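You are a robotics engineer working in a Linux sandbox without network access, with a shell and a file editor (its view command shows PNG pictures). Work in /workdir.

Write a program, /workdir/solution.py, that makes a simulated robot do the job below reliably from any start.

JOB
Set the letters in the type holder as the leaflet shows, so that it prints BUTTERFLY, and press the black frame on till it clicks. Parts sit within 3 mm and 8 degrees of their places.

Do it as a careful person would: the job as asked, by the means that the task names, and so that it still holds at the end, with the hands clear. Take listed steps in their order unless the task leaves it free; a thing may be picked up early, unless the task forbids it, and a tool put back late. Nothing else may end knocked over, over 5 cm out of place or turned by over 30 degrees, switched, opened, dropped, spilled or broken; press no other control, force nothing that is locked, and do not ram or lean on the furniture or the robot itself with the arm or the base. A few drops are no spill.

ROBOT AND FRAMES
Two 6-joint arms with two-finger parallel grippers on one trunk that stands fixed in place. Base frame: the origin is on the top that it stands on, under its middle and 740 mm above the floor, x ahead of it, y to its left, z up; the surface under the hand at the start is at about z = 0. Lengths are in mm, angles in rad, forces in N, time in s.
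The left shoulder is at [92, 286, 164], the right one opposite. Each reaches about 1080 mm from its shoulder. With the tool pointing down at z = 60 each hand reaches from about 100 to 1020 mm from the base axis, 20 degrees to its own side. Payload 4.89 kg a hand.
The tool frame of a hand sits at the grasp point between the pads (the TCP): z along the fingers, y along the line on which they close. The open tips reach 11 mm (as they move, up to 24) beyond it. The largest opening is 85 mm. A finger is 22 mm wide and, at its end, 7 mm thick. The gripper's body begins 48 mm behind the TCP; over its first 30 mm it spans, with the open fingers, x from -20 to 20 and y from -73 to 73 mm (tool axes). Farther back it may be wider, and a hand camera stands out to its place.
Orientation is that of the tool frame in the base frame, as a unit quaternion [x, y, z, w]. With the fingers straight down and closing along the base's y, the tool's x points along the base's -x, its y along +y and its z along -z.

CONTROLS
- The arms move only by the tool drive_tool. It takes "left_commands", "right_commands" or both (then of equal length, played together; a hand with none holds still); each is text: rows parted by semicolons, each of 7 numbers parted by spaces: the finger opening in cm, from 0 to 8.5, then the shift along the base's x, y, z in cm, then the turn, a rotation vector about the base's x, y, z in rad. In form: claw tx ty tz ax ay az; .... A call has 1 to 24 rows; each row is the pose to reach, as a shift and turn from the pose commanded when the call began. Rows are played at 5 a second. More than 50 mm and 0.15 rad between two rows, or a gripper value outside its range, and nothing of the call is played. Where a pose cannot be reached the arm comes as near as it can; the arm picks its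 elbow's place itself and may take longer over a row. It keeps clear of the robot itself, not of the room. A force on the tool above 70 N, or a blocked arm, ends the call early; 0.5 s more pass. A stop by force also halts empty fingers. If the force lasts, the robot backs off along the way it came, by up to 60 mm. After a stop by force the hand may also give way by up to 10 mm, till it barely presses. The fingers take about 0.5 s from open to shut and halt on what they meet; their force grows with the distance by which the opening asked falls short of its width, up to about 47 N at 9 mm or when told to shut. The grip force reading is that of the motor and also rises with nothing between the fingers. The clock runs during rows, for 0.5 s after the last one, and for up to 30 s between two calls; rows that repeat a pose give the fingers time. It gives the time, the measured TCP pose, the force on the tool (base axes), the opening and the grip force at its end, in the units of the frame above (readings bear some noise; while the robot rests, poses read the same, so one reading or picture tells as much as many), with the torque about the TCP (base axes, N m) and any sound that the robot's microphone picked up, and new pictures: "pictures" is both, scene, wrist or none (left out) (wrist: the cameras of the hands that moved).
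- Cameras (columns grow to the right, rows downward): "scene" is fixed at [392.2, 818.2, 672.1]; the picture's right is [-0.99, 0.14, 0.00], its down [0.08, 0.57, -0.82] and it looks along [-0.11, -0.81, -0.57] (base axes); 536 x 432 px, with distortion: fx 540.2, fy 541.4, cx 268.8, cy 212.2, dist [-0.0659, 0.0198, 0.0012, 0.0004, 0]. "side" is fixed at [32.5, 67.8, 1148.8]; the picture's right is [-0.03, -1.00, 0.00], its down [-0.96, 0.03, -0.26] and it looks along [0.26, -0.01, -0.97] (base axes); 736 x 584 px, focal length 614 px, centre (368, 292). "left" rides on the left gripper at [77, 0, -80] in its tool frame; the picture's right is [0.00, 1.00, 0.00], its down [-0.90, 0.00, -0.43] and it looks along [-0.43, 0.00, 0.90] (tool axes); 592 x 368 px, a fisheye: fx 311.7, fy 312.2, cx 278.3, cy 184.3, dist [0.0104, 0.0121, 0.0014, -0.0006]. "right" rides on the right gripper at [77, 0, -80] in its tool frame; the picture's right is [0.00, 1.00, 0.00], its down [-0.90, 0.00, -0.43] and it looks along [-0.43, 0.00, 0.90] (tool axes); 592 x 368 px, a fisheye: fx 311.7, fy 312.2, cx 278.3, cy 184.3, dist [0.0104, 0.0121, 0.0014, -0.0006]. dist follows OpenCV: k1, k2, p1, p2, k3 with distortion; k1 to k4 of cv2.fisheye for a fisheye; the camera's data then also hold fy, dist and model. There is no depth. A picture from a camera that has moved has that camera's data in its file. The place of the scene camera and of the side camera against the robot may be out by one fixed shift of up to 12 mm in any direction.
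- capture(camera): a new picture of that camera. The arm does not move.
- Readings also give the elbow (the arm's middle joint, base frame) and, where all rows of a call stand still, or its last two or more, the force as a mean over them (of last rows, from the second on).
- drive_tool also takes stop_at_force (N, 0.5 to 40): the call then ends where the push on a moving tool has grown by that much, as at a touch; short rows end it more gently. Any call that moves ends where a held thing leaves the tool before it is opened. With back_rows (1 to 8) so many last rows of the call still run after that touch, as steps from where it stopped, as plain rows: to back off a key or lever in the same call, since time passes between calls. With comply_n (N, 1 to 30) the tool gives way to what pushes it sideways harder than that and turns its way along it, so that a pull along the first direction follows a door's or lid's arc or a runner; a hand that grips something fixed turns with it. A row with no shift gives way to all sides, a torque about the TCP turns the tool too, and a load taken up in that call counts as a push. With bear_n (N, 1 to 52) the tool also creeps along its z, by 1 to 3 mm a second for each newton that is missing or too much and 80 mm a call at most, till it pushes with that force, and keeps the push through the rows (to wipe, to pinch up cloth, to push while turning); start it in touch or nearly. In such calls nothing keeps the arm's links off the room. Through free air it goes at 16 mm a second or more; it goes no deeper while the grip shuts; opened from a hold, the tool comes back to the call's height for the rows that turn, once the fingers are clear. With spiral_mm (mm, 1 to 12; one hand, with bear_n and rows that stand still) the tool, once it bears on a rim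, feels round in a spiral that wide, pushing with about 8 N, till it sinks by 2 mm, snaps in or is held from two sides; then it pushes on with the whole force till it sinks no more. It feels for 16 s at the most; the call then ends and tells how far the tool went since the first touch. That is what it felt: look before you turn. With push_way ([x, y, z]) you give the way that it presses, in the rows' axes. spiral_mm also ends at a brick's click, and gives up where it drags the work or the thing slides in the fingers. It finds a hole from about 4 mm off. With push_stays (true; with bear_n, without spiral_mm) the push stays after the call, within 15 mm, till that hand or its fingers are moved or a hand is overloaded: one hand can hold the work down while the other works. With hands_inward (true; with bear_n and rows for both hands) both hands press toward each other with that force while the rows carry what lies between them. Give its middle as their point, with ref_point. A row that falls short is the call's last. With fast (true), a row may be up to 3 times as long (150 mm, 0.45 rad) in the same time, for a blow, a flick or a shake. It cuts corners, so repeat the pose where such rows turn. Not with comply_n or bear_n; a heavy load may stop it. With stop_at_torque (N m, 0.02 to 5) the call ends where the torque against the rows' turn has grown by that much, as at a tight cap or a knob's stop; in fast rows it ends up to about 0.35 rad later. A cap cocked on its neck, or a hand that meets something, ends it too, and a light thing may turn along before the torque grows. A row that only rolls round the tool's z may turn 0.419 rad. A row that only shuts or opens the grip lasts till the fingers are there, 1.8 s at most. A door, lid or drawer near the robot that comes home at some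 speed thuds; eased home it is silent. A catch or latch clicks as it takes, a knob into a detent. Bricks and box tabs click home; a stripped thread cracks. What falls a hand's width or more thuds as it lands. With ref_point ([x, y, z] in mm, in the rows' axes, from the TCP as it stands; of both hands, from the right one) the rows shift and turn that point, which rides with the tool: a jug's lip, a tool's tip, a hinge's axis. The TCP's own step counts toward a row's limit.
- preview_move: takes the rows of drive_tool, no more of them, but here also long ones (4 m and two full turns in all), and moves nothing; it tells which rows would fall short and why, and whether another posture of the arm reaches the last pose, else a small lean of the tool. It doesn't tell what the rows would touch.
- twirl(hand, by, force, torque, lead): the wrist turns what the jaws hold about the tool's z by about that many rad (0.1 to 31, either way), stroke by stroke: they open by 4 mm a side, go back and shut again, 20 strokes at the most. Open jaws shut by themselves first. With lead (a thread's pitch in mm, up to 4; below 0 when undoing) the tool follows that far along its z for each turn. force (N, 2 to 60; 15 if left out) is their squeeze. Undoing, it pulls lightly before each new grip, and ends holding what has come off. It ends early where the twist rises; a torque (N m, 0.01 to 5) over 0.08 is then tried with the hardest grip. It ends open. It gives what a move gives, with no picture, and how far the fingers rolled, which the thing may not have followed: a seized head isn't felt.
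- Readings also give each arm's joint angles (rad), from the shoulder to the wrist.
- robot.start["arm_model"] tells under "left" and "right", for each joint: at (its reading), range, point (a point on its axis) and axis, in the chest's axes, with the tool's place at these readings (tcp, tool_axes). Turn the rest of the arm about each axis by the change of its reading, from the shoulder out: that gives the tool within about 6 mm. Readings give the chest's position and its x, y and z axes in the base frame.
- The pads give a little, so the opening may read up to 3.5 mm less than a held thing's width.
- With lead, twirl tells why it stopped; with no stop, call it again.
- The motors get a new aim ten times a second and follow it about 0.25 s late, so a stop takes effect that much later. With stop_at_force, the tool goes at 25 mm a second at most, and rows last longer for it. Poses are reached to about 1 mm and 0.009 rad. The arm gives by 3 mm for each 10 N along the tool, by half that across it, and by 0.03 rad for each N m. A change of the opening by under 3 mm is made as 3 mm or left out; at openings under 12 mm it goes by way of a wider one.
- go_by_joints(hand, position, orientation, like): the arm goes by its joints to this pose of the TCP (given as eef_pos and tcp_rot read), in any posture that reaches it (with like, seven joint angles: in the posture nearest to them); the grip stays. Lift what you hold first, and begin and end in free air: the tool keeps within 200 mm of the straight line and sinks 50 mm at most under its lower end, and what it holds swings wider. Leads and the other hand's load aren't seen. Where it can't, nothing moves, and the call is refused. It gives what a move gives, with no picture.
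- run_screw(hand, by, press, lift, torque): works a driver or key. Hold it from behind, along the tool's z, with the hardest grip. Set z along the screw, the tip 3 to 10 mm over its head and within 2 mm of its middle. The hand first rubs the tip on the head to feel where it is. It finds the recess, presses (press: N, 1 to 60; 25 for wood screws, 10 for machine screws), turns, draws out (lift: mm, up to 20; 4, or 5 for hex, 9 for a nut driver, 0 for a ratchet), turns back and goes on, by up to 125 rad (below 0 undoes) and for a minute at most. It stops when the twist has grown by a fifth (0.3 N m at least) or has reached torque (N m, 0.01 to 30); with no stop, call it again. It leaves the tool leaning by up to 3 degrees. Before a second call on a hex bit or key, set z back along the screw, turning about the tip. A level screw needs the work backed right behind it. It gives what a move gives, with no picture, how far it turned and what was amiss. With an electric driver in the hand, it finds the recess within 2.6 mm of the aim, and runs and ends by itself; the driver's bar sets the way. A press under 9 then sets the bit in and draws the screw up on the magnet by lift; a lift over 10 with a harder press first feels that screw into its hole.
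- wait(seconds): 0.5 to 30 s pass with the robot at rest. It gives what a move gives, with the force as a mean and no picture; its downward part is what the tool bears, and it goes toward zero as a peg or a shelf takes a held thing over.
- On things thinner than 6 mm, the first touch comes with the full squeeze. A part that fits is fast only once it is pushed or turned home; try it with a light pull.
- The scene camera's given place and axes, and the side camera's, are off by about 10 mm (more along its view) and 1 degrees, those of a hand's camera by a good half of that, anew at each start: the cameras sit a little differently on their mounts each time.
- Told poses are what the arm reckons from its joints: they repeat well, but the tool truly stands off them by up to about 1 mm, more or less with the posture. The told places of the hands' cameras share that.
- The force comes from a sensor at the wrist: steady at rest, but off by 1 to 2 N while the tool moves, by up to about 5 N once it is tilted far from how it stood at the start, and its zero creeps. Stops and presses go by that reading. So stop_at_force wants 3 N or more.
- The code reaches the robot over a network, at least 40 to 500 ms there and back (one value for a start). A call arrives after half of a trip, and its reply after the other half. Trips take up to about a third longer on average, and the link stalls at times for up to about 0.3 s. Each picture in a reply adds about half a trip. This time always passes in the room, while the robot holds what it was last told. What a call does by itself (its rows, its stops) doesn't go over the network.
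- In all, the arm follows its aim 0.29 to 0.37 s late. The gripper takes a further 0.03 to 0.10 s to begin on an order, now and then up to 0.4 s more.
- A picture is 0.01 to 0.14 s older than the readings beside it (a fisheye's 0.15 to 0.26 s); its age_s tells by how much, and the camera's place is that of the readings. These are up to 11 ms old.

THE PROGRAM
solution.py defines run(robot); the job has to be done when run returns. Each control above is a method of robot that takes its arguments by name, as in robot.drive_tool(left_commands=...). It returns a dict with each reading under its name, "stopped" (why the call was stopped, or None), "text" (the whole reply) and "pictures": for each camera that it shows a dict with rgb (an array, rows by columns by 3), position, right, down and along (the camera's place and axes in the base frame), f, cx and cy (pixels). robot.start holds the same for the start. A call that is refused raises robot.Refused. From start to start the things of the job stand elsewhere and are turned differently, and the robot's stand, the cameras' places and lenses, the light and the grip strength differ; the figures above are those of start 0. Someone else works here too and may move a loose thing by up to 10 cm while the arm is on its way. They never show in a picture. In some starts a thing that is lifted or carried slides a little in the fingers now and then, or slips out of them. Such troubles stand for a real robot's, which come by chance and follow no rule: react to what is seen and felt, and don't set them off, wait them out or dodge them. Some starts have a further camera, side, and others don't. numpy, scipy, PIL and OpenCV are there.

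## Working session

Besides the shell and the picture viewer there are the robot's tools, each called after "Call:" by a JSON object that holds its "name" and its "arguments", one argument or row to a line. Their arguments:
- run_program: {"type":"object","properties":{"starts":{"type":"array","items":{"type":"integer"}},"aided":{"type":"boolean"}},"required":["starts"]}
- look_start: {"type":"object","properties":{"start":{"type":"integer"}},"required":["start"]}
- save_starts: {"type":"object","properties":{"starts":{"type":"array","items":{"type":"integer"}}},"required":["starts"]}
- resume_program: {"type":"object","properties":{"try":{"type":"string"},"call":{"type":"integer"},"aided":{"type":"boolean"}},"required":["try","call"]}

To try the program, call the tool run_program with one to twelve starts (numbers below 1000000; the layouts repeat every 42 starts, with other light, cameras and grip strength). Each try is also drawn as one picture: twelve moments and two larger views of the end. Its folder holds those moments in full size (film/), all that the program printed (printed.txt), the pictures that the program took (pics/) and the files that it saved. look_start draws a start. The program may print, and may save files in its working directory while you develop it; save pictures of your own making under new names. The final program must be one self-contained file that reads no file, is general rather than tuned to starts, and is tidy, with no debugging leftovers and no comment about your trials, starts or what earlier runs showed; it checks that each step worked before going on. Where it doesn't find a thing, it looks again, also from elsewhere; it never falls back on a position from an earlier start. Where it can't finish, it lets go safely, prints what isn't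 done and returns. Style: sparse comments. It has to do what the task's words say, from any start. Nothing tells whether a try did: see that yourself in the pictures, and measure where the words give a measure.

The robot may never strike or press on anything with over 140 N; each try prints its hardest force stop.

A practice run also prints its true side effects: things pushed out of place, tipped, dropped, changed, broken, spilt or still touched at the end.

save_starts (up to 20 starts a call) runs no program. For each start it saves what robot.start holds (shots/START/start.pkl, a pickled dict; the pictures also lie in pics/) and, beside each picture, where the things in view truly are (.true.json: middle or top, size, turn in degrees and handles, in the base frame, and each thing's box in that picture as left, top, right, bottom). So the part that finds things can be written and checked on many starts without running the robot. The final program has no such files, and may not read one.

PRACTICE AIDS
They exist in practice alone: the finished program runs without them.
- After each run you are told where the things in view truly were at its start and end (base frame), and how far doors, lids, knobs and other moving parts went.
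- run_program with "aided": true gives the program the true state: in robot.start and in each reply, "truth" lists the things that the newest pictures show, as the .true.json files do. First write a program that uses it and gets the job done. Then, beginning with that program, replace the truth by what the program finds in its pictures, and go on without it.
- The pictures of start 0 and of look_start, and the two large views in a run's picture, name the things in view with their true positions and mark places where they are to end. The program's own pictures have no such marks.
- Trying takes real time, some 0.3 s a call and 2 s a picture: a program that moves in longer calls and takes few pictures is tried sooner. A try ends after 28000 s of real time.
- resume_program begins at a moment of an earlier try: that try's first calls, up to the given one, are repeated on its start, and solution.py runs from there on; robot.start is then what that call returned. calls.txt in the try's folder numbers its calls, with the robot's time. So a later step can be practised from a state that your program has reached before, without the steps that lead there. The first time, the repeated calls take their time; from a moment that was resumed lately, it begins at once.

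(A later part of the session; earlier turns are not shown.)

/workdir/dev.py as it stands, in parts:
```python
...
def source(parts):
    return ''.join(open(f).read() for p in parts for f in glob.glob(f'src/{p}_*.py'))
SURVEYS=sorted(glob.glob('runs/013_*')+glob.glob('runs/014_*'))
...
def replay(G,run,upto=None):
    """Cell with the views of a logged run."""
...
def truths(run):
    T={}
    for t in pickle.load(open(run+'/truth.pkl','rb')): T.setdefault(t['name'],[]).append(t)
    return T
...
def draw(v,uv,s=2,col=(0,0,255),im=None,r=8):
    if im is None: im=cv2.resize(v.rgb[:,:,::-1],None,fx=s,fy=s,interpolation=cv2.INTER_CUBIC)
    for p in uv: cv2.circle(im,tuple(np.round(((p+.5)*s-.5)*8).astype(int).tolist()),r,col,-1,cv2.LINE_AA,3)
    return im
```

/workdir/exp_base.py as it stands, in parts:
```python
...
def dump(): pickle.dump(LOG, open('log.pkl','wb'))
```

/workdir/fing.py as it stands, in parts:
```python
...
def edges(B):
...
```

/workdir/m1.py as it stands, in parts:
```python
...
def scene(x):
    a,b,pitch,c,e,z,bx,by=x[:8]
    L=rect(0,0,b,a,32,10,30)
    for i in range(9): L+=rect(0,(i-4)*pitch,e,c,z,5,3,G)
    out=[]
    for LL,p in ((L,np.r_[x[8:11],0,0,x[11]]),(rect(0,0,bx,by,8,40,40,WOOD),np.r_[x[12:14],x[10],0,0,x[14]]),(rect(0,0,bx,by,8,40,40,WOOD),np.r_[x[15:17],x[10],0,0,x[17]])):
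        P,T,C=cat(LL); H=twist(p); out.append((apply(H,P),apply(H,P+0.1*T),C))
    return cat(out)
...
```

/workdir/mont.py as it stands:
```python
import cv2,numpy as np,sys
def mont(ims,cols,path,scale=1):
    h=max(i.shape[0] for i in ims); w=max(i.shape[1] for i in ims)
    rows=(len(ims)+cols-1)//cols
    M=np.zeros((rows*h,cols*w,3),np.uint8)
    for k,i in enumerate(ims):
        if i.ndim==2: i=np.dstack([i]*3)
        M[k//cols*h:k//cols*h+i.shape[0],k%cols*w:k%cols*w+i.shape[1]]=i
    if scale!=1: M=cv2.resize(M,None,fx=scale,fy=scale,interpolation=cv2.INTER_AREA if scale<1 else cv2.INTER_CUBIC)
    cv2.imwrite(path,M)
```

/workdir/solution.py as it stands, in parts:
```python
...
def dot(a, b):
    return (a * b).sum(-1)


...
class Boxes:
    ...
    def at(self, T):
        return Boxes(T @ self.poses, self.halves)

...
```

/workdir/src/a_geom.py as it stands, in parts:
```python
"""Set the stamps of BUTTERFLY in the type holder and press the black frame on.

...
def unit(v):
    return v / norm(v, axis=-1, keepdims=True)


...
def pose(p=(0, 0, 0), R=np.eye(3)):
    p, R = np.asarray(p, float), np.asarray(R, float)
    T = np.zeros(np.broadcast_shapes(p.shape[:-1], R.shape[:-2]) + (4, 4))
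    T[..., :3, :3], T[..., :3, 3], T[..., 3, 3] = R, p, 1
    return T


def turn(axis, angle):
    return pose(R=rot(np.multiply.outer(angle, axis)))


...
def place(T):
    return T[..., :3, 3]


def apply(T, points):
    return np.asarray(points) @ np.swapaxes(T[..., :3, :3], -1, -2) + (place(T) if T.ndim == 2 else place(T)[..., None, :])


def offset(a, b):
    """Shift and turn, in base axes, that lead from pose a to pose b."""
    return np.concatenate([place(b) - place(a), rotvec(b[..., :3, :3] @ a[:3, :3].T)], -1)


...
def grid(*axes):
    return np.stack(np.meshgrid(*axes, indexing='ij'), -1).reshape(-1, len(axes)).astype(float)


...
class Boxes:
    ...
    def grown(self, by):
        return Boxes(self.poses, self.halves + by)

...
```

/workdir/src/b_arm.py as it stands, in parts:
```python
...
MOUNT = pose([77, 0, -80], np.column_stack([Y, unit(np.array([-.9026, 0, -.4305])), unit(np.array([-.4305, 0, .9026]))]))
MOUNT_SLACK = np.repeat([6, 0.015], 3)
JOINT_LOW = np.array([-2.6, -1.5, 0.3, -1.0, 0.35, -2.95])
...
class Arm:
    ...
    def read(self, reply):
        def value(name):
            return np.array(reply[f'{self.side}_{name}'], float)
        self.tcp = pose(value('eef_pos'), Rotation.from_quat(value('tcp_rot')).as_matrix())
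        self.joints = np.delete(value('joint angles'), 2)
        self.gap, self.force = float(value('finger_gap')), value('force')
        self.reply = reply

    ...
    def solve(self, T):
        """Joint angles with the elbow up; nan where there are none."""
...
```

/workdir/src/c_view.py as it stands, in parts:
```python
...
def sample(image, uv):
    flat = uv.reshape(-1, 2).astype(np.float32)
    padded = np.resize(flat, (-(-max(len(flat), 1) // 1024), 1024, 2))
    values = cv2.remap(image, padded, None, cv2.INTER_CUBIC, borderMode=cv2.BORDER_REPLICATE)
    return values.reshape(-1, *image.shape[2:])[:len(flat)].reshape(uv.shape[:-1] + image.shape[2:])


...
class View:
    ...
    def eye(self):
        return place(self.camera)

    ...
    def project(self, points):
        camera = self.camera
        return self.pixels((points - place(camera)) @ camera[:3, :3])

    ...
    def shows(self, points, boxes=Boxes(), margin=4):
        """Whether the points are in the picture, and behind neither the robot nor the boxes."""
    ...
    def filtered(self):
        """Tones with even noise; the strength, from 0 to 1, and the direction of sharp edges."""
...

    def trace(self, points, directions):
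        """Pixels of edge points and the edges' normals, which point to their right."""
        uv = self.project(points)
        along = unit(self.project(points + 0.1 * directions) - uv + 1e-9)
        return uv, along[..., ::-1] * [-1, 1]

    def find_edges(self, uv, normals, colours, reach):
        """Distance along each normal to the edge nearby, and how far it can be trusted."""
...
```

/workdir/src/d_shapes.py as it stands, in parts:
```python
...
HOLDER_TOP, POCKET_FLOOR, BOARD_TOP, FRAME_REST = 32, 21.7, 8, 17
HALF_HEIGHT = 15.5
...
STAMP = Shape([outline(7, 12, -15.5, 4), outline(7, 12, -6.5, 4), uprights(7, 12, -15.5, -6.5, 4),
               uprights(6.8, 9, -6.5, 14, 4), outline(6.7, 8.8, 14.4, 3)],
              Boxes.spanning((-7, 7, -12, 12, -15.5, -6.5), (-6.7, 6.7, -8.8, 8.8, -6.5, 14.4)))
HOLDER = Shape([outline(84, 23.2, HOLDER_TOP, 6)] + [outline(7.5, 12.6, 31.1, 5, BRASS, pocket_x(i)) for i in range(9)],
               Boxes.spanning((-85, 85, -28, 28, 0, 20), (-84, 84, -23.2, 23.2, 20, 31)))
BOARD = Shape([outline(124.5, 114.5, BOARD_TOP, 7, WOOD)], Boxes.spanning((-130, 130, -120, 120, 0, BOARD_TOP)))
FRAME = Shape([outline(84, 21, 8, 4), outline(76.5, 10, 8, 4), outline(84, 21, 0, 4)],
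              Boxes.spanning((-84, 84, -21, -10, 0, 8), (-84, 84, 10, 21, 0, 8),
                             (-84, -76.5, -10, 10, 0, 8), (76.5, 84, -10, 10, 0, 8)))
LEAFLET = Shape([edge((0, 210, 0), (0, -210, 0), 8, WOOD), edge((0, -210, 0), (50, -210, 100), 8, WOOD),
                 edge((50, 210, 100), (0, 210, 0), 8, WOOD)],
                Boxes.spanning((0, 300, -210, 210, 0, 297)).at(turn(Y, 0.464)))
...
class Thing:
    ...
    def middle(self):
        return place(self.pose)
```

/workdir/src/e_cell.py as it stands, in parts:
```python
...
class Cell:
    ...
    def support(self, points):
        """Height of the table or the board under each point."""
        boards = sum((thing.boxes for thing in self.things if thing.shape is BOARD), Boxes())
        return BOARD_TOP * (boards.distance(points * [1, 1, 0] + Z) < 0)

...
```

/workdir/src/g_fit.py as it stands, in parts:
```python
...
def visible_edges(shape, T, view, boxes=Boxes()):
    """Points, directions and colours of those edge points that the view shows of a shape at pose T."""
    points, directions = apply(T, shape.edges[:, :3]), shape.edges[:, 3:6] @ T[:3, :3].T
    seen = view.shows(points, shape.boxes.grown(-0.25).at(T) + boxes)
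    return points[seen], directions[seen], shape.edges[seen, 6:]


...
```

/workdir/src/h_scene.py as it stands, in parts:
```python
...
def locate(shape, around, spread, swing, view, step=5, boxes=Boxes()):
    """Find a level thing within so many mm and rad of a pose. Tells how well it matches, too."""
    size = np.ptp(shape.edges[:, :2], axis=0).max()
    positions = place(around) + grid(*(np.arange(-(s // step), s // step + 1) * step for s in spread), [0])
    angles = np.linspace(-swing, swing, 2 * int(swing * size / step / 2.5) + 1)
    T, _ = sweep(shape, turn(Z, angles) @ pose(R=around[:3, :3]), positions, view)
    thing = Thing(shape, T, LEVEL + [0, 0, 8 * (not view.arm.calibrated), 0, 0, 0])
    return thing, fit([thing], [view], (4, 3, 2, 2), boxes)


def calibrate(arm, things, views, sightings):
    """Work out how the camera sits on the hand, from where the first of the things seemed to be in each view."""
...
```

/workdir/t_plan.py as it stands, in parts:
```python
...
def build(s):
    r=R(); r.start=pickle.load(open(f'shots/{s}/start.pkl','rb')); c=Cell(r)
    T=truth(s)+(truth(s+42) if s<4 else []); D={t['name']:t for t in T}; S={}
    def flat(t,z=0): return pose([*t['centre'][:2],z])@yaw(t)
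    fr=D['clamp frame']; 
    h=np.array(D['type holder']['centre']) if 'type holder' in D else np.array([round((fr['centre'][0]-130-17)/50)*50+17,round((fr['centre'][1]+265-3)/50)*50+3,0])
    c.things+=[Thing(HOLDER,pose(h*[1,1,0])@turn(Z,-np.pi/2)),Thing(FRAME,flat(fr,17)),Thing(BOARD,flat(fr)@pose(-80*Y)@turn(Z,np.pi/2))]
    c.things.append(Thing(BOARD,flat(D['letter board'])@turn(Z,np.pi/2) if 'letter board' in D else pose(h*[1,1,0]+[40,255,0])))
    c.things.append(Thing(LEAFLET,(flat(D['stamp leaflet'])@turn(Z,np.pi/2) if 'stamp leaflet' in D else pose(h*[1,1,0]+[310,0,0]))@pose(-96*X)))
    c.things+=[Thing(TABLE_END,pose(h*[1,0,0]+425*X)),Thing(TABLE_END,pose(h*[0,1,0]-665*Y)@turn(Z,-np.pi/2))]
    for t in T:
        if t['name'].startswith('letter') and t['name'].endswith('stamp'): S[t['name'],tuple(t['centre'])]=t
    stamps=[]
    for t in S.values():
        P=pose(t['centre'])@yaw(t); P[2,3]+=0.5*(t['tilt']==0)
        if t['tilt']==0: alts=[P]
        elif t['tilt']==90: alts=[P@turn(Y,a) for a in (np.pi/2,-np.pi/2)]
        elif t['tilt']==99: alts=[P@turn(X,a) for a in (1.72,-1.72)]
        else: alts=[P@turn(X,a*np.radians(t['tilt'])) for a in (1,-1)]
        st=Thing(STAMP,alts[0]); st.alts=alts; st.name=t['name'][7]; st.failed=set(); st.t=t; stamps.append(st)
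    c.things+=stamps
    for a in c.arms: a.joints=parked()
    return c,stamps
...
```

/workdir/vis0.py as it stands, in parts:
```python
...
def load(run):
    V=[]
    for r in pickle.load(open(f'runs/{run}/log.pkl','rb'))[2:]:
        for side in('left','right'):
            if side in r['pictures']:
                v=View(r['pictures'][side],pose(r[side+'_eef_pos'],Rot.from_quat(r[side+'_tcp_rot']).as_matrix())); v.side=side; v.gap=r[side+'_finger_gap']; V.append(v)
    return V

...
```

```bash
cd /workdir && python3 - <<'EOF'
p='/workdir/src/h_scene.py'; s=open(p).read()
s=s.replace("""    positions = place(around) + grid(*(np.arange(-(s // step), s // step + 1) * step for s in spread), [0])
""","""    heights = [0] if view.arm.calibrated else [-12, -6, 0, 6, 12]
    positions = place(around) + grid(*(np.arange(-(s // step), s // step + 1) * step for s in spread), heights)
""")
s=s.replace("LEVEL + [0, 0, 8 * (not view.arm.calibrated), 0, 0, 0])","LEVEL + [0, 0, max(heights), 0, 0, 0])")
open(p,'w').write(s)
EOF
cat > t2.py <<'EOF'
from dev import *
exec(source('abcdegh'))
def tp(t,dz=0): return pose([*t['centre'][:2],dz])@turn(Z,np.radians(t['yaw']))
def err(th,T): o=offset(T,th.pose); o[5]=(o[5]+np.pi/4)%(np.pi/2)-np.pi/4; return np.r_[o[:3],np.degrees(o[5])].round(1)
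ACROSS=turn(Z,-np.pi/2)
K=[1,1,1,1e3,1e3,1e3]
for run in SURVEYS[int(sys.argv[1])::2]:
    c=replay(globals(),run); T=truths(run); V=c.views; t0=time.time()
    print(run)
    H=tp(T['type holder'][0])
    h,s=locate(HOLDER,pose([270,-20,0])@ACROSS,(120,160),0.3,V[1])
    h=Thing(HOLDER,pose(-h.middle[2]*Z)@h.pose); B=[]
    for arm in (c.right,c.left):
        W=[v for v in V if v.arm is arm]; ov=W[0]; W=W[2:5] if arm is c.right else W[1:4]
        S=[locate(HOLDER,h.pose,(27,27),0.06,v,3) for v in W]
        calibrate(arm,[h],W,[s[0].pose for s in S])
        s=fit([h],W,(3,2,1.5),arms=[arm])
        b,sb=locate(BOARD,pose(h.middle+[50,-245*arm.sign,0]),(70,70),0.35,ov,6); B.append(b)
        print(' ',arm.side,np.array([s[1] for s in S]),offset(pose(),arm.mount)*K,round(s,2),err(h,H),round(sb,2))
        if arm is c.right:
            f,sf=locate(FRAME,pose(b.middle+[70,-20,FRAME_REST])@ACROSS,(110,110),0.5,ov)
            l,sl=locate(LEAFLET,pose(h.middle+[200,0,0]),(70,120),0.25,V[1],6)
    s=fit([h]+B,V,(4,3,2,2,1.5),arms=c.arms)
    print('  all',round(s,2),offset(pose(),c.right.mount)*K,offset(pose(),c.left.mount)*K,err(h,H),err(B[0],tp(T['type board'][0])),err(B[1],tp(T['letter board'][0])),round(time.time()-t0))
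    pickle.dump(dict(h=h.pose,B=[b.pose for b in B],f=f.pose,l=l.pose,m=[a.mount for a in c.arms]),open(run+'/scene.pkl','wb'))
EOF
(python3 t2.py 0 > v/o0.txt 2>&1 &) ; python3 t2.py 1 > v/o1.txt 2>&1; sleep 3; cat v/o0.txt v/o1.txt
```

```text
runs/013_start43
  right [0.72 0.76 0.68] [ -3.65  -0.01  -2.95 -19.43  -1.71  -0.6 ] 0.76 [ 0.1 -0.  -0.   0.1] 0.44
  left [0.66 0.62 0.64] [  5.57  -0.67  15.53 -14.48  -3.27  -0.62] 0.66 [-0.  -0.1  0.   0. ] 0.51
  all 0.7 [ -5.05   1.33  -3.53 -12.7    5.79   1.72] [ 4.75  1.27 14.94 -3.22  2.06  1.27] [ 0. -0.  0. -0.] [-0.  -0.3 -0.  -0.4] [-0.2  0.1  0.   0.1] 8
runs/013_start49
  right [0.68 0.67 0.68] [ -3.56  -4.99   1.4  -11.53  -2.44  -0.52] 0.69 [-0.2 -0.2  0.   0.1] 0.46
  left [0.68 0.73 0.73] [ 0.67 -2.19  3.07 -0.56 -9.7  -2.6 ] 0.72 [ 0.   0.1  0.  -0.1] 0.37
  all 0.65 [-4.08 -4.04  0.85 -6.05  0.37  1.08] [-0.14 -1.92  2.8   1.2  -5.56 -3.88] [-0.1  0.   0.   0. ] [-0.4  0.1 -0.   0. ] [-0.9 -0.2 -0.  -0.4] 8
runs/014_start55
  right [0.77 0.77 0.76] [ -2.97  -6.03 -10.65   5.27  -1.84   0.02] 0.79 [ 0.1 -0.1 -0.  -0.5] 0.51
  left [0.75 0.71 0.64] [  1.76   2.51  -6.22  -3.53 -15.91  -2.7 ] 0.69 [ 0.6 -1.  -0.  -0. ] 0.61
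  all 0.65 [ -3.29  -5.73 -11.49   5.32   0.27  -9.01] [ 0.05  2.77 -6.65 -2.39 -5.79 -1.82] [ 0.4 -0.3 -0.1 -0.1] [ 0.2 -0.5  0.1 -0.1] [ 0.2 -0.6 -0.  -0. ] 8
runs/014_start63
  right [0.74 0.75 0.71] [ 2.89  2.01  4.12 -3.48 15.45  2.1 ] 0.75 [ 0.2  0.1  0.  -0.8] 0.52
  left [0.71 0.75 0.74] [-4.03 -0.32  1.2  -0.9  13.61  2.37] 0.75 [ 0.8 -0.4  0.   0.1] 0.57
  all 0.66 [  2.52   2.17   3.94  -3.38  18.79 -10.86] [-3.36 -0.54  1.   -1.81 10.52  5.24] [ 0.5 -0.2  0.  -0. ] [-0.3 -0.7  0.  -0.2] [ 0.5 -0.3  0.  -0.5] 8
runs/014_start65
  right [0.67 0.66 0.66] [ -1.7   -0.32   1.29 -10.01   2.36   0.49] 0.68 [-1.  -0.1  0.   0.6] 0.52
  left [0.68 0.7  0.71] [-1.14 -4.74 -1.89 -9.37  3.73  0.5 ] 0.71 [ 0.1 -0.  -0.  -0.3] 0.54
  all 0.66 [-0.88  2.4   1.14  2.47 -0.35 10.38] [ 0.65 -3.69 -2.54 -3.41 -4.39 -3.83] [-0.1  0.1  0.  -0.1] [-0.9 -0.1  0.1 -0.2] [-0.3  0.3  0.1  0.4] 9
runs/014_start77
  right [0.8  0.77 0.76] [ 4.8   1.33  6.17  4.44 -8.4  -1.97] 0.81 [-0.1  0.   0.  -0. ] 0.51
  left [0.69 0.78 0.7 ] [ 1.49 -3.58  9.47 -6.11  8.85  1.01] 0.75 [ 0.5  0.4  0.  -0.3] 0.65
  all 0.67 [  5.2    1.44   5.81   4.42 -10.87  -1.45] [ 1.57 -3.32  9.28 -3.5   8.56 -4.81] [ 0.2  0.1  0.  -0.1] [ 0.1  0.1  0.1 -0.2] [-0.3  0.1  0.1  0.4] 9
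runs/013_start45
  right [0.7  0.74 0.7 ] [ 2.66  3.83 -3.9  -6.55 -5.43 -0.26] 0.74 [-0.1  0.1 -0.  -0.9] 0.57
  left [0.69 0.74 0.71] [ 2.05  1.59 -5.37 -4.03  8.35  1.86] 0.73 [ 0.2  0.3 -0.   0. ] 0.63
  all 0.69 [  1.49   3.26  -4.3   -9.27   3.23 -14.61] [ 1.82  3.5  -5.63  6.08  9.5   3.06] [ 0.1  0.1 -0.1 -0. ] [ 0.2  0.4  0.  -0.2] [ 0.1 -0.1  0.   0.3] 9
runs/013_start52
  right [0.71 0.75 0.78] [  9.21  -4.91   6.25  -1.82 -11.8   -1.44] 0.77 [ 0.   0.3  0.  -0.6] 0.6
  left [0.69 0.7  0.69] [ 5.3  -4.12 -0.67 -1.56 -1.56  0.19] 0.72 [ 0.2 -0.1 -0.   0.6] 0.73
  all 0.71 [  8.51  -4.11   5.86   2.18  -6.43 -11.01] [ 6.08 -4.27 -0.91 -2.09 -6.16  8.99] [ 0.1  0.2 -0.  -0. ] [ 0.1  0.6  0.  -0. ] [ 0.4 -0.3  0.2 -0.1] 9
runs/014_start61
  right [0.7  0.75 0.74] [-5.95 -1.95 -5.31  4.85 -0.02  0.23] 0.74 [-0.3  0.3 -0.   0.1] 0.46
  left [0.69 0.7  0.65] [-2.82  2.07 10.22 -5.45 -2.06 -0.35] 0.7 [-0.1 -0.   0.   0.5] 0.66
  all 0.67 [-5.23 -1.48 -5.67  6.62 -4.56  1.09] [-2.78  2.18 10.39 -4.1  -3.52  8.74] [-0.2  0.2 -0.   0. ] [ 0.3 -0.  -0.   0.1] [-0.4  0.2  0.2  0.3] 9
runs/014_start64
  right [0.73 0.7  0.67] [  2.3    1.86   9.62 -14.78  -6.73  -0.37] 0.7 [-0.5 -0.2  0.  -0.2] 0.56
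  left [0.72 0.77 0.75] [ -0.14   1.58  -0.28 -11.42   4.17   0.78] 0.78 [-0.3  0.  -0.  -0.4] 0.61
  all 0.69 [ 0.47  2.97  9.65 -8.45  4.64 -2.59] [-0.9   3.99 -0.15  1.8   9.46 -5.82] [-0.4  0.   0.1 -0. ] [-0.2 -0.   0.  -0.2] [-0.2 -0.2  0.1 -0.3] 8
runs/014_start73
  right [0.73 0.67 0.61] [-7.95 -1.17 20.89  7.74 -9.24 -1.26] 0.29 [-3.1 -5.9  0.   0.2] 0.57
  left [0.67 0.71 0.68] [  2.47   0.77  -5.67 -13.48   2.21   0.12] 0.72 [-0.2  0.2 -0.  -0.1] 0.68
  all 0.49 [-7.62  0.63 19.83 -0.24 -5.21  0.5 ] [ 3.04  1.99 -5.8  -7.37 -0.03 -3.3 ] [-0.1  0.2 -0.   0.1] [-2.2 -1.9  0.1 -0.3] [-0.   0.3 -0.  -0.4] 8
runs/014_start82
  right [0.75 0.76 0.76] [ 0.58  2.04 -9.56 -6.73 -1.78 -0.48] 0.77 [ 0.4  0.5 -0.   0.5] 0.53
  left [0.72 0.78 0.72] [  2.28   5.62   2.72 -18.12 -11.87  -2.81] 0.76 [ 0.2 -0.6  0.   0.7] 0.6
  all 0.62 [ 1.48  2.45 -9.66 -5.44 -8.06  5.6 ] [ 1.    7.27  3.11 -9.69 -5.69  9.95] [0.4 0.1 0.1 0.1] [ 0.3  0.4 -0.   0.3] [ 0.5 -0.3 -0.1 -0.1] 8
```

```bash
cd /workdir && python3 - <<'EOF'
p='/workdir/src/h_scene.py'; s=open(p).read()
s=s.replace("[-12, -6, 0, 6, 12]","np.arange(-24, 25, 6)").replace("[0, 0, max(heights), 0, 0, 0]","[0, 0, max(heights) / 2, 0, 0, 0]")
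open(p,'w').write(s)
p='/workdir/src/b_arm.py'; s=open(p).read()
s=s.replace("np.repeat([6, 0.015], 3)","np.array([5, 5, 9, 0.01, 0.01, 0.01])"); open(p,'w').write(s)
p='/workdir/src/c_view.py'; s=open(p).read()
s=s.replace('''    def trace(self''','''    def clutter(self, points, radius):
        """How many edges of differing directions lie within so many mm of each point."""
        _, strength, direction = self.filtered()
        sums = cv2.integral(np.maximum(strength - 0.2, 0)[..., None] * np.dstack([direction * 0 + 1, np.cos(2 * direction), np.sin(2 * direction)]))
        uv, half = self.project(points), radius * self.focal / norm(points - self.eye, axis=1, keepdims=True)
        (u0, v0), (u1, v1) = (np.clip(uv + side * half + 1, 0, self.size).astype(int).T for side in (-1, 1))
        inside = sums[v1, u1] - sums[v0, u1] - sums[v1, u0] + sums[v0, u0]
        return (inside[:, 0] - norm(inside[:, 1:], axis=1)) / half[:, 0]

    def trace(self''')
open(p,'w').write(s)
EOF
cat >> dev.py <<'EOF'
def scene(G,run):
    c=replay(G,run); S=pickle.load(open(run+'/scene.pkl','rb'))
    for a,m in zip(c.arms,S['m']): a.mount=m; a.calibrated=True
    Th=G['Thing']
    c.holder=Th(G['HOLDER'],S['h']); c.frame=Th(G['FRAME'],S['f']); c.leaflet=Th(G['LEAFLET'],S['l']); c.boards=[Th(G['BOARD'],b) for b in S['B']]
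    c.things=[c.holder,c.frame,c.leaflet]+c.boards
    return c
def stamps_of(run):
    out=[]
    for n,L in truths(run).items():
        if n.endswith(' stamp'):
            for t in L:
                if all(o['name']!=n or np.linalg.norm(np.subtract(o['centre'],t['centre']))>5 for o in out): out.append(t)
    return out
EOF
(python3 t2.py 0 > v/o0.txt 2>&1 &) ; python3 t2.py 1 > v/o1.txt 2>&1; sleep 3; grep -h all v/o0.txt v/o1.txt | cut -c1-12 | tr '\n' ' '; grep -A3 start73 v/o1.txt
cat > t3.py <<'EOF'
from dev import *
exec(source('abcdegh'))
ims=[]
for run in SURVEYS[:12:2]:
    c=scene(globals(),run); h=c.holder.middle
    xs,ys=np.arange(-310,300,4),np.arange(-460,520,4)
    P=grid(xs,ys,[16])+h; P[:,2]+=c.support(P)
    boxes=c.holder.boxes+c.frame.boxes+c.leaflet.boxes
    tot=np.zeros(len(P)); W=np.zeros(len(P)); t0=time.time()
    for v in c.views:
        d=norm(P-v.eye,axis=1); near=d<330
        if not near.any(): continue
        near[near]=v.shows(P[near],boxes+v.fingers.grown(7),12)
        w=(200/d[near])**3
        tot[near]+=w*v.clutter(P[near],15); W[near]+=w
    M=(tot/(W+0.05)).reshape(len(xs),len(ys))
    im=cv2.applyColorMap(np.clip(M*40,0,255).astype(np.uint8),cv2.COLORMAP_VIRIDIS); im[W.reshape(M.shape)==0]=(0,0,90)
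    im=cv2.resize(im,None,fx=3,fy=3,interpolation=cv2.INTER_NEAREST); vals=[]
    for t in stamps_of(run):
        q=(np.array(t['centre'])-h)[:2]; i,j=((q-[xs[0],ys[0]])/4).round().astype(int); vals.append(M[i,j])
        cv2.circle(im,(int(j*3+1),int(i*3+1)),16,(0,0,255) if t['tilt'] else (255,255,255),1)
    print(run,np.sort(vals),time.time()-t0); ims.append(im)
mont(ims,2,'v/a.png')
EOF
python3 t3.py
```

```text
  all 0.7 [    all 0.65 [   all 0.65 [   all 0.66 [   all 0.66 [   all 0.67 [   all 0.69 [   all 0.71 [   all 0.67 [   all 0.69 [   all 0.69 [   all 0.62 [ runs/014_start73
  right [0.73 0.67 0.61] [-8.43 -1.29 20.96  7.03 -6.22 -0.9 ] 0.29 [-3.1 -5.8  0.   0.2] 0.58
  left [0.67 0.71 0.68] [ 2.46  1.59 -5.79 -9.11  2.29  0.24] 0.72 [-0.2  0.3 -0.  -0.1] 0.69
  all 0.69 [-5.24  2.83 21.49 -1.95 -6.93  3.3 ] [ 3.03  2.01 -5.84 -7.38 -0.04 -3.32] [-0.1  0.2  0.   0.1] [ 0.1  0.5 -0.  -0.4] [ 0.   0.3  0.  -0.4] 11
runs/013_start43 [5.36 5.86 6.25 6.74 6.78 6.86 7.15 7.91 8.02 8.24 8.93 9.37] 2.18379282951355
runs/013_start49 [4.44 4.99 5.41 6.18 6.19 7.08 7.45 7.74 7.83 8.18 8.34 8.8 ] 1.8340990543365479
runs/014_start55 [5.8  6.22 6.56 6.78 6.88 6.88 7.14 7.39 7.48 8.1  8.56 8.75] 2.0244247913360596
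runs/014_start63 [4.81 5.12 5.15 5.61 5.81 5.9  6.12 6.33 6.5  6.61 6.61 6.83] 1.9466135501861572
runs/014_start65 [3.9  4.69 5.99 6.   6.35 6.95 7.16 7.43 7.46 7.63 8.2  8.83] 2.1592085361480713
runs/014_start77 [4.21 4.93 5.59 5.72 6.01 6.16 6.57 6.6  6.66 6.78 7.69 7.88] 2.74662709236145
```

View /workdir/v/a.png

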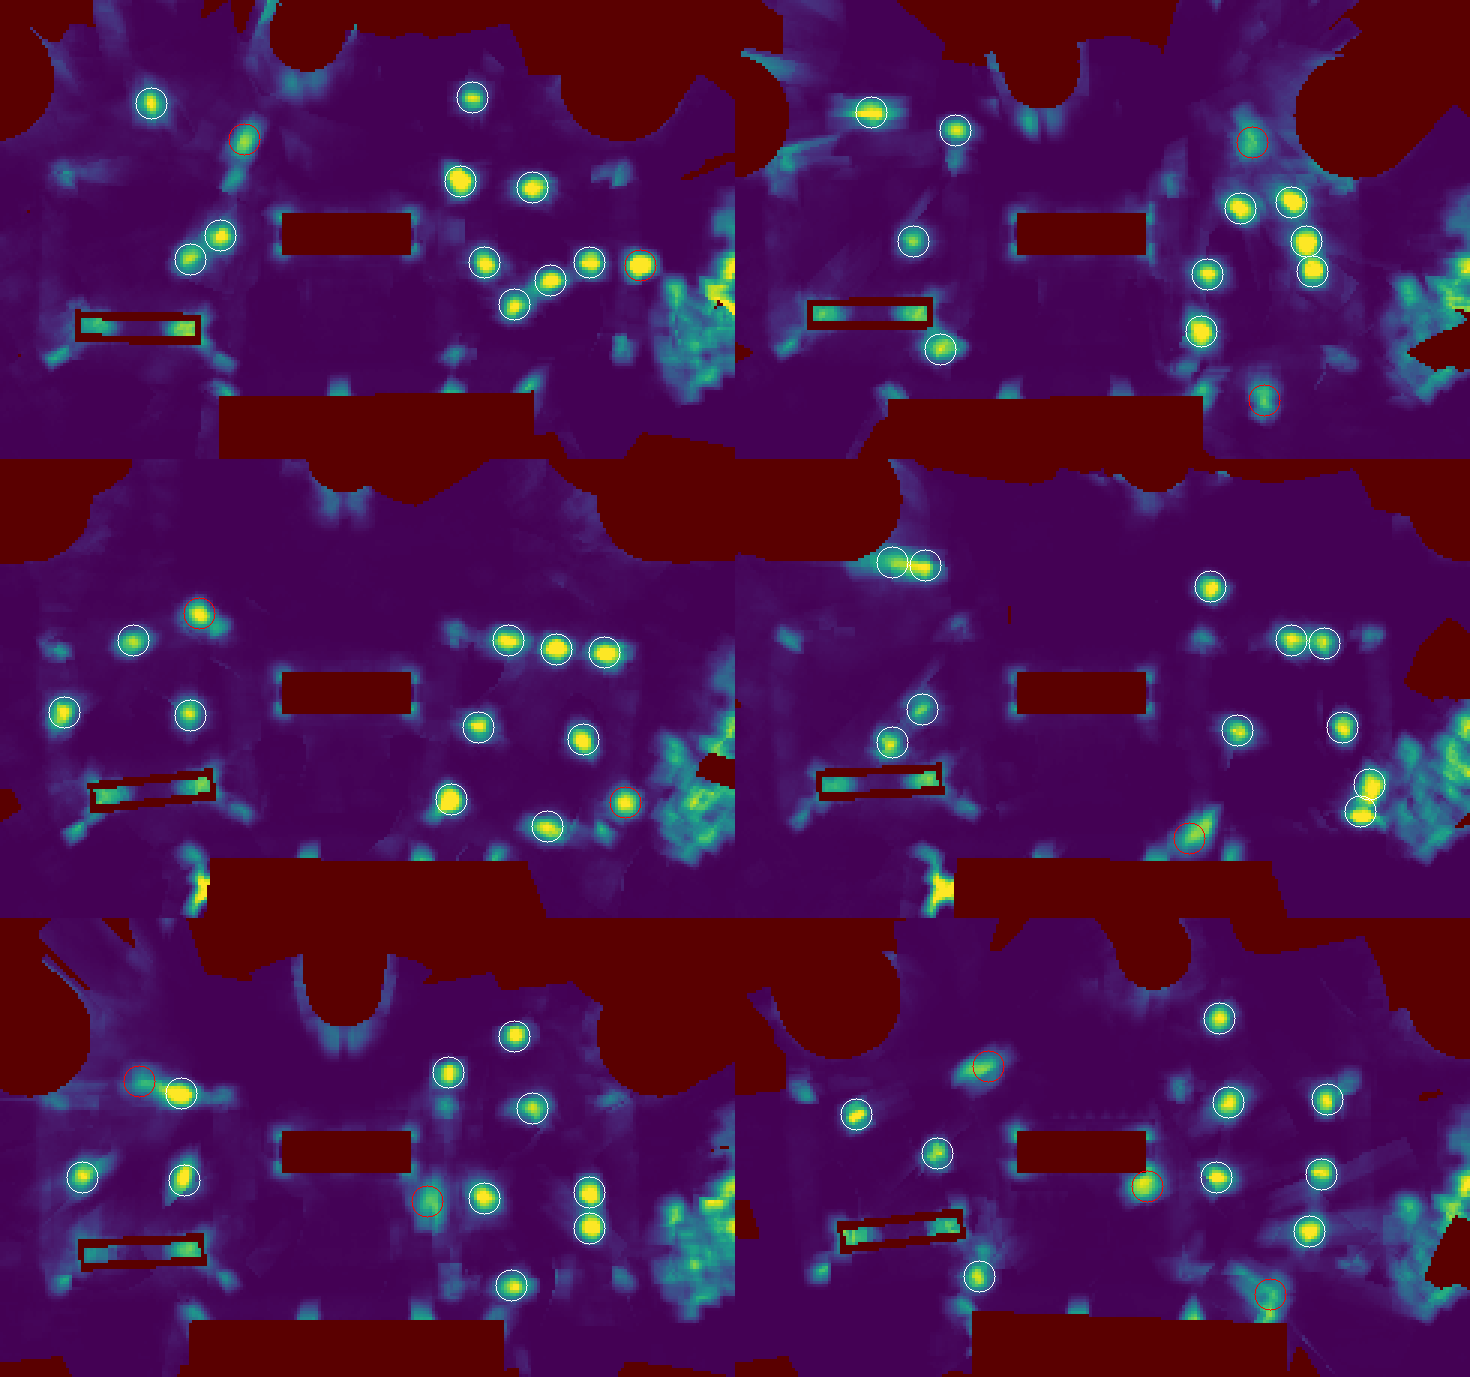

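```bash
cd /workdir && cat > t4.py <<'EOF'
from dev import *
exec(source('abcdefgh'))
def tp(t,dz=0): return pose([*t['centre'][:2],dz])@turn(Z,np.radians(t['yaw']))
c=scene(globals(),SURVEYS[9]); h=c.holder
for v in c.views[2:5]:
    v.arm.calibrated=False; v.arm.mount=pose()
    th,s=locate(HOLDER,h.pose,(39,39),0.06,v,3); print(th.middle-h.middle,s)
ims=[]
for run in SURVEYS[:8]:
    c=scene(globals(),run)
    for t in stamps_of(run):
        p=np.array(t['centre'])
        if t['tilt']: continue
        W=[v for v in c.views if norm(v.eye-p)<175 and v.shows(p[None],margin=40)[0]]
        if not W: continue
        A=[v for v in c.views if norm(v.eye-p)<300 and v.shows(p[None],margin=20)[0]]
        z=HALF_HEIGHT+8*(p[2]>20)
        st=Thing(STAMP,tp(t,z)); s=fit([st],A,(2,1.5,1.5))
        v=W[0]; P,D,_=visible_edges(STAMP,st.pose,v); im=draw(v,v.project(P),6,r=12); u=(v.project(p)*6).astype(int)
        ims.append(cv2.getRectSubPix(im,(360,360),tuple(map(float,u))))
        print(t['name'],round(s,2),len(A),offset(tp(t,z),st.pose)*[1,1,1,57,57,57])
        if len(ims)==15: break
    if len(ims)==15: break
mont(ims,5,'v/a.png')
EOF
python3 t4.py
```

```text
[-6.11 -6.16 20.96] 0.7256404739989945
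[-6.25  6.48 20.97] 0.6714014454774967
[ 6.29  6.42 21.18] 0.6890194428953748
letter u stamp 0.6 5 [-0.15 -0.58 -0.02  0.   -0.    0.44]
letter r stamp 0.68 6 [ 0.04  0.   -0.06  0.   -0.   -0.24]
letter l stamp 0.7 3 [ 0.    0.15 -0.02  0.   -0.   -0.47]
letter a stamp 0.67 8 [ 0.06  0.17 -0.05 -0.01 -0.01 -0.42]
letter b stamp 0.66 10 [ 0.1   0.24 -0.09  0.01  0.   -0.22]
letter u stamp 0.36 9 [-0.2   0.55 -0.02 -0.01  0.01  0.19]
letter r stamp 0.62 10 [-0.07  0.31 -0.07  0.01  0.01 -0.05]
letter f stamp 0.54 7 [-0.73 -0.17 -0.02  0.01  0.    0.5 ]
letter p stamp 0.7 10 [ 0.22  0.44 -0.01  0.01 -0.    0.21]
letter b stamp 0.53 5 [-0.4  -0.16  0.02 -0.   -0.   -1.51]
letter u stamp 0.63 2 [ 0.04  0.29 -0.02 -0.    0.   -0.19]
letter t stamp 0.58 8 [-0.16 -0.62 -0.1  -0.   -0.    0.58]
letter l stamp 0.61 6 [ 0.08  0.3  -0.08  0.   -0.    0.26]
letter a stamp 0.55 4 [-1.   -0.2  -0.03 -0.   -0.    0.03]
letter b stamp 0.66 3 [ 0.27  0.3  -0.03  0.   -0.    0.14]
```

View /workdir/v/a.png

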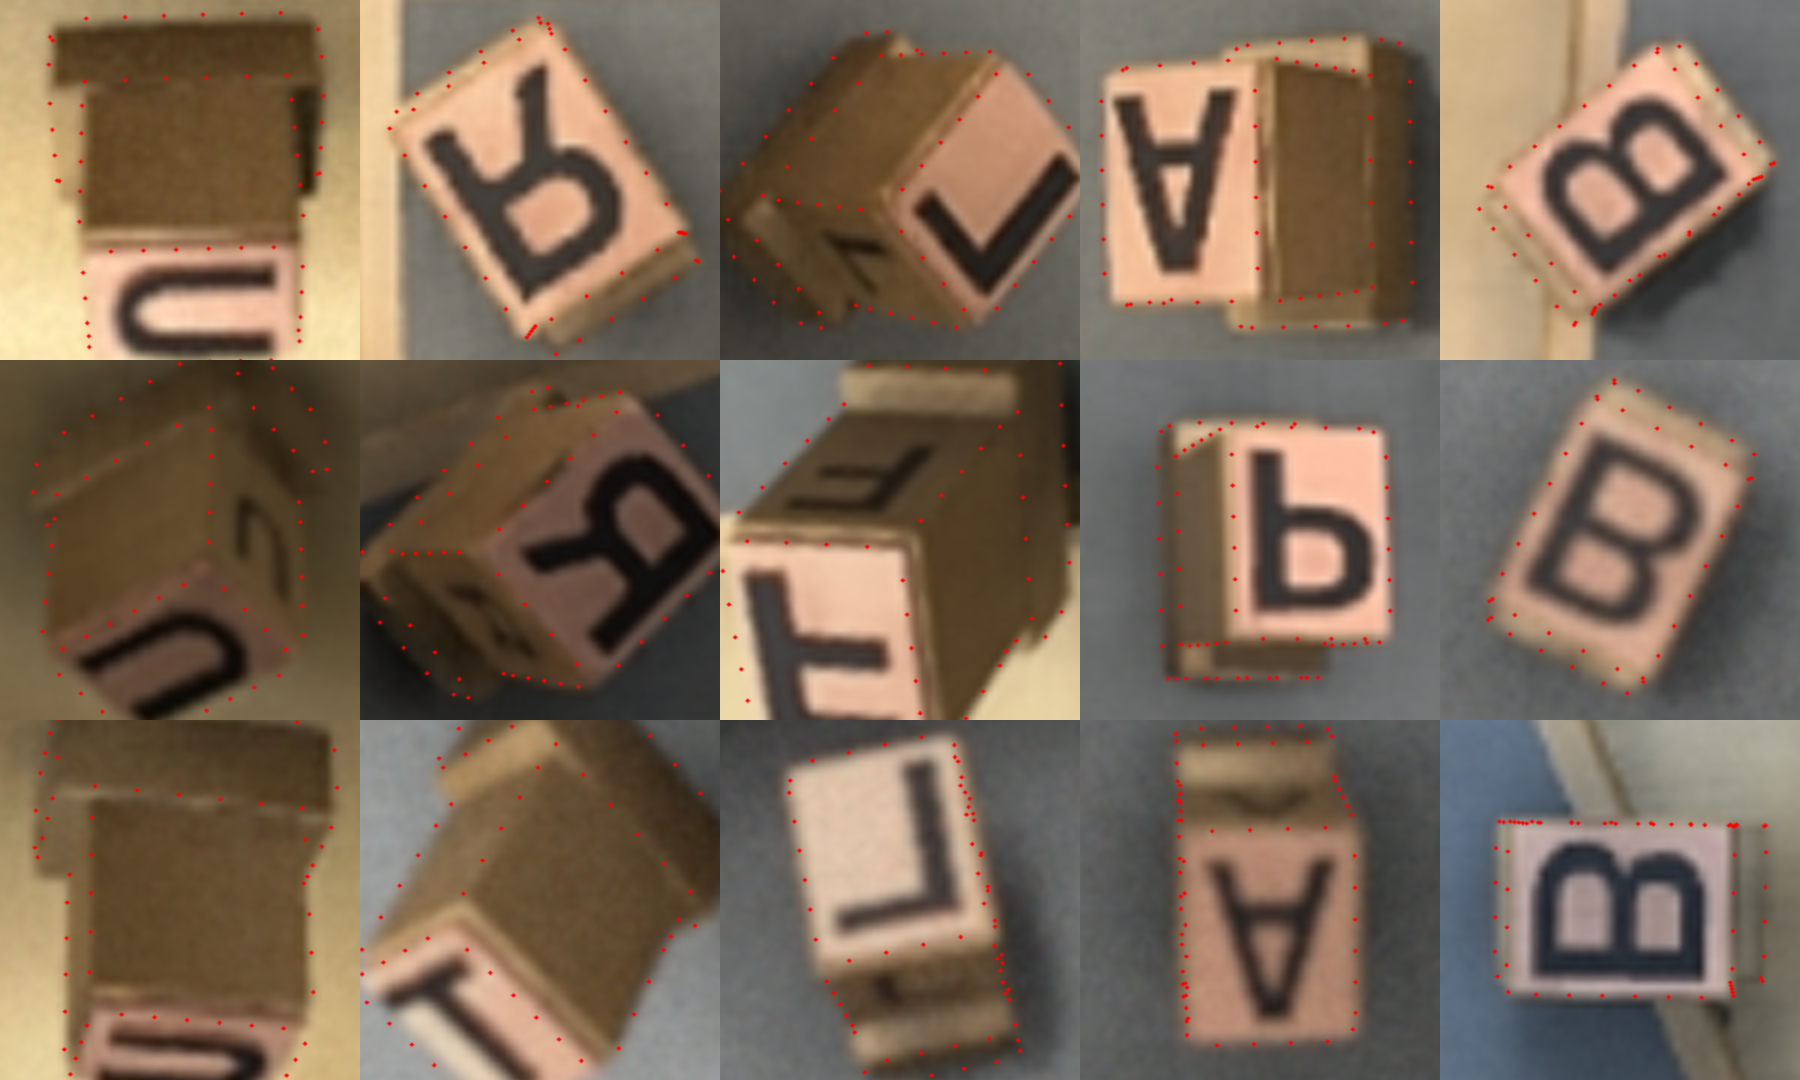

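```bash
cd /workdir && cat > t5.py <<'EOF'
from dev import *
exec(source('abcdefgh'))
def tp(t,dz=0): return pose([*t['centre'][:2],dz])@turn(Z,np.radians(t['yaw']))
obs=[]
for run in SURVEYS:
    c=scene(globals(),run)
    for t in stamps_of(run):
        p=np.array(t['centre'])
        if t['tilt']: continue
        z=HALF_HEIGHT+8*(p[2]>20)
        for v in c.views:
            if norm(v.eye-p)<215 and v.shows(p[None],v.fingers.grown(15),margin=40)[0]:
                st=Thing(STAMP,tp(t,z)); st.slack=np.array([1,1,.3,.002,.002,.01]); s=fit([st],[v],(2.5,1.5,1.5))
                if s<0.5: continue
                T=st.pose; e=unit(apply(inv(T),v.eye))
                G=grid(np.arange(-10,10,.125)[::-1],np.arange(-8,8,.125))
                face=lambda P: sample(v.rgb.astype(np.float32),v.project(apply(T,P))).reshape(160,128,3)
                top=face(np.c_[G[:,1],G[:,0],0*G[:,0]+15.3]); front=face(np.c_[G[:,1],0*G[:,0]-9,G[:,0]+4])
                obs.append((t['name'][7],e,top,front))
                # edge residuals
                pts,dirs=apply(T,STAMP.edges[:,:3]),STAMP.edges[:,3:6]@T[:3,:3].T
                seen=v.shows(pts,STAMP.boxes.grown(-.25).at(T)); uv,n=v.trace(pts,dirs); d,w=v.find_edges(uv,n,STAMP.edges[:,6:],2)
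                sl=100*dot(v.project(pts[:,None]+0.01*np.eye(3))-uv[:,None],n[:,None])@T[:3,:3]
                obs[-1]+=(d,w*seen,sl)
pickle.dump(obs,open('v/obs.pkl','wb')); print(len(obs))
EOF
python3 t5.py; cat > t6.py <<'EOF'
from dev import *
exec(source('abcdefgh'))
obs=pickle.load(open('v/obs.pkl','rb'))
E=STAMP.edges[:,:3]; grp=np.select([E[:,2]==-15.5,E[:,2]==-6.5,E[:,2]<-6.5,E[:,2]==14.4],[0,1,2,4],3)
for g in range(5):
    A=np.vstack([(o[6]*np.c_[np.sign(E[:,:2]),np.ones(len(E))])[grp==g] for o in obs]); d=np.concatenate([o[4][grp==g] for o in obs]); w=np.concatenate([o[5][grp==g] for o in obs])
    x=np.zeros(3)
    for _ in range(8):
        ww=w/(1+((d-A@x)/.8)**2)**2; x=np.linalg.solve(A.T*ww@A+np.eye(3),A.T*ww@d)
    print(g,x,ww.sum()/w.sum())
ims=[]
for k,ax,lim in ((2,2,0.93),(3,1,-0.45)):
  for L in 'buterflyapv':
    S=[o[k]/o[k][20:-20,20:-20].mean((0,1)) for o in obs if o[0]==L and o[1][ax]*np.sign(lim)>abs(lim)]
    m=np.mean(S,0) if S else np.zeros((160,128,3)); im=np.clip(m*150,0,255).astype(np.uint8)[:,:,::-1]
    im=cv2.resize(im,None,fx=2.5,fy=2.5,interpolation=cv2.INTER_CUBIC)
    for y in range(0,401,40):
        for x in range(0,321,40): cv2.circle(im,(x,y),1,(0,0,255) if x==160 or y==200 else (255,0,0),-1)
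    cv2.putText(im,str(len(S)),(3,15),0,.5,(0,0,255)); ims.append(im)
mont(ims,6,'v/a.png')
EOF
python3 t6.py
```

```text
77
0 [-0.01 -0.05  0.42] 0.7140562085823994
1 [ 0.09 -0.06  0.06] 0.6558023825958231
2 [-0.14 -0.14 -0.  ] 0.6634942394913215
3 [ 0.06 -0.09 -0.  ] 0.6754723931619447
4 [-0.03 -0.19 -0.25] 0.6628393507965269
```

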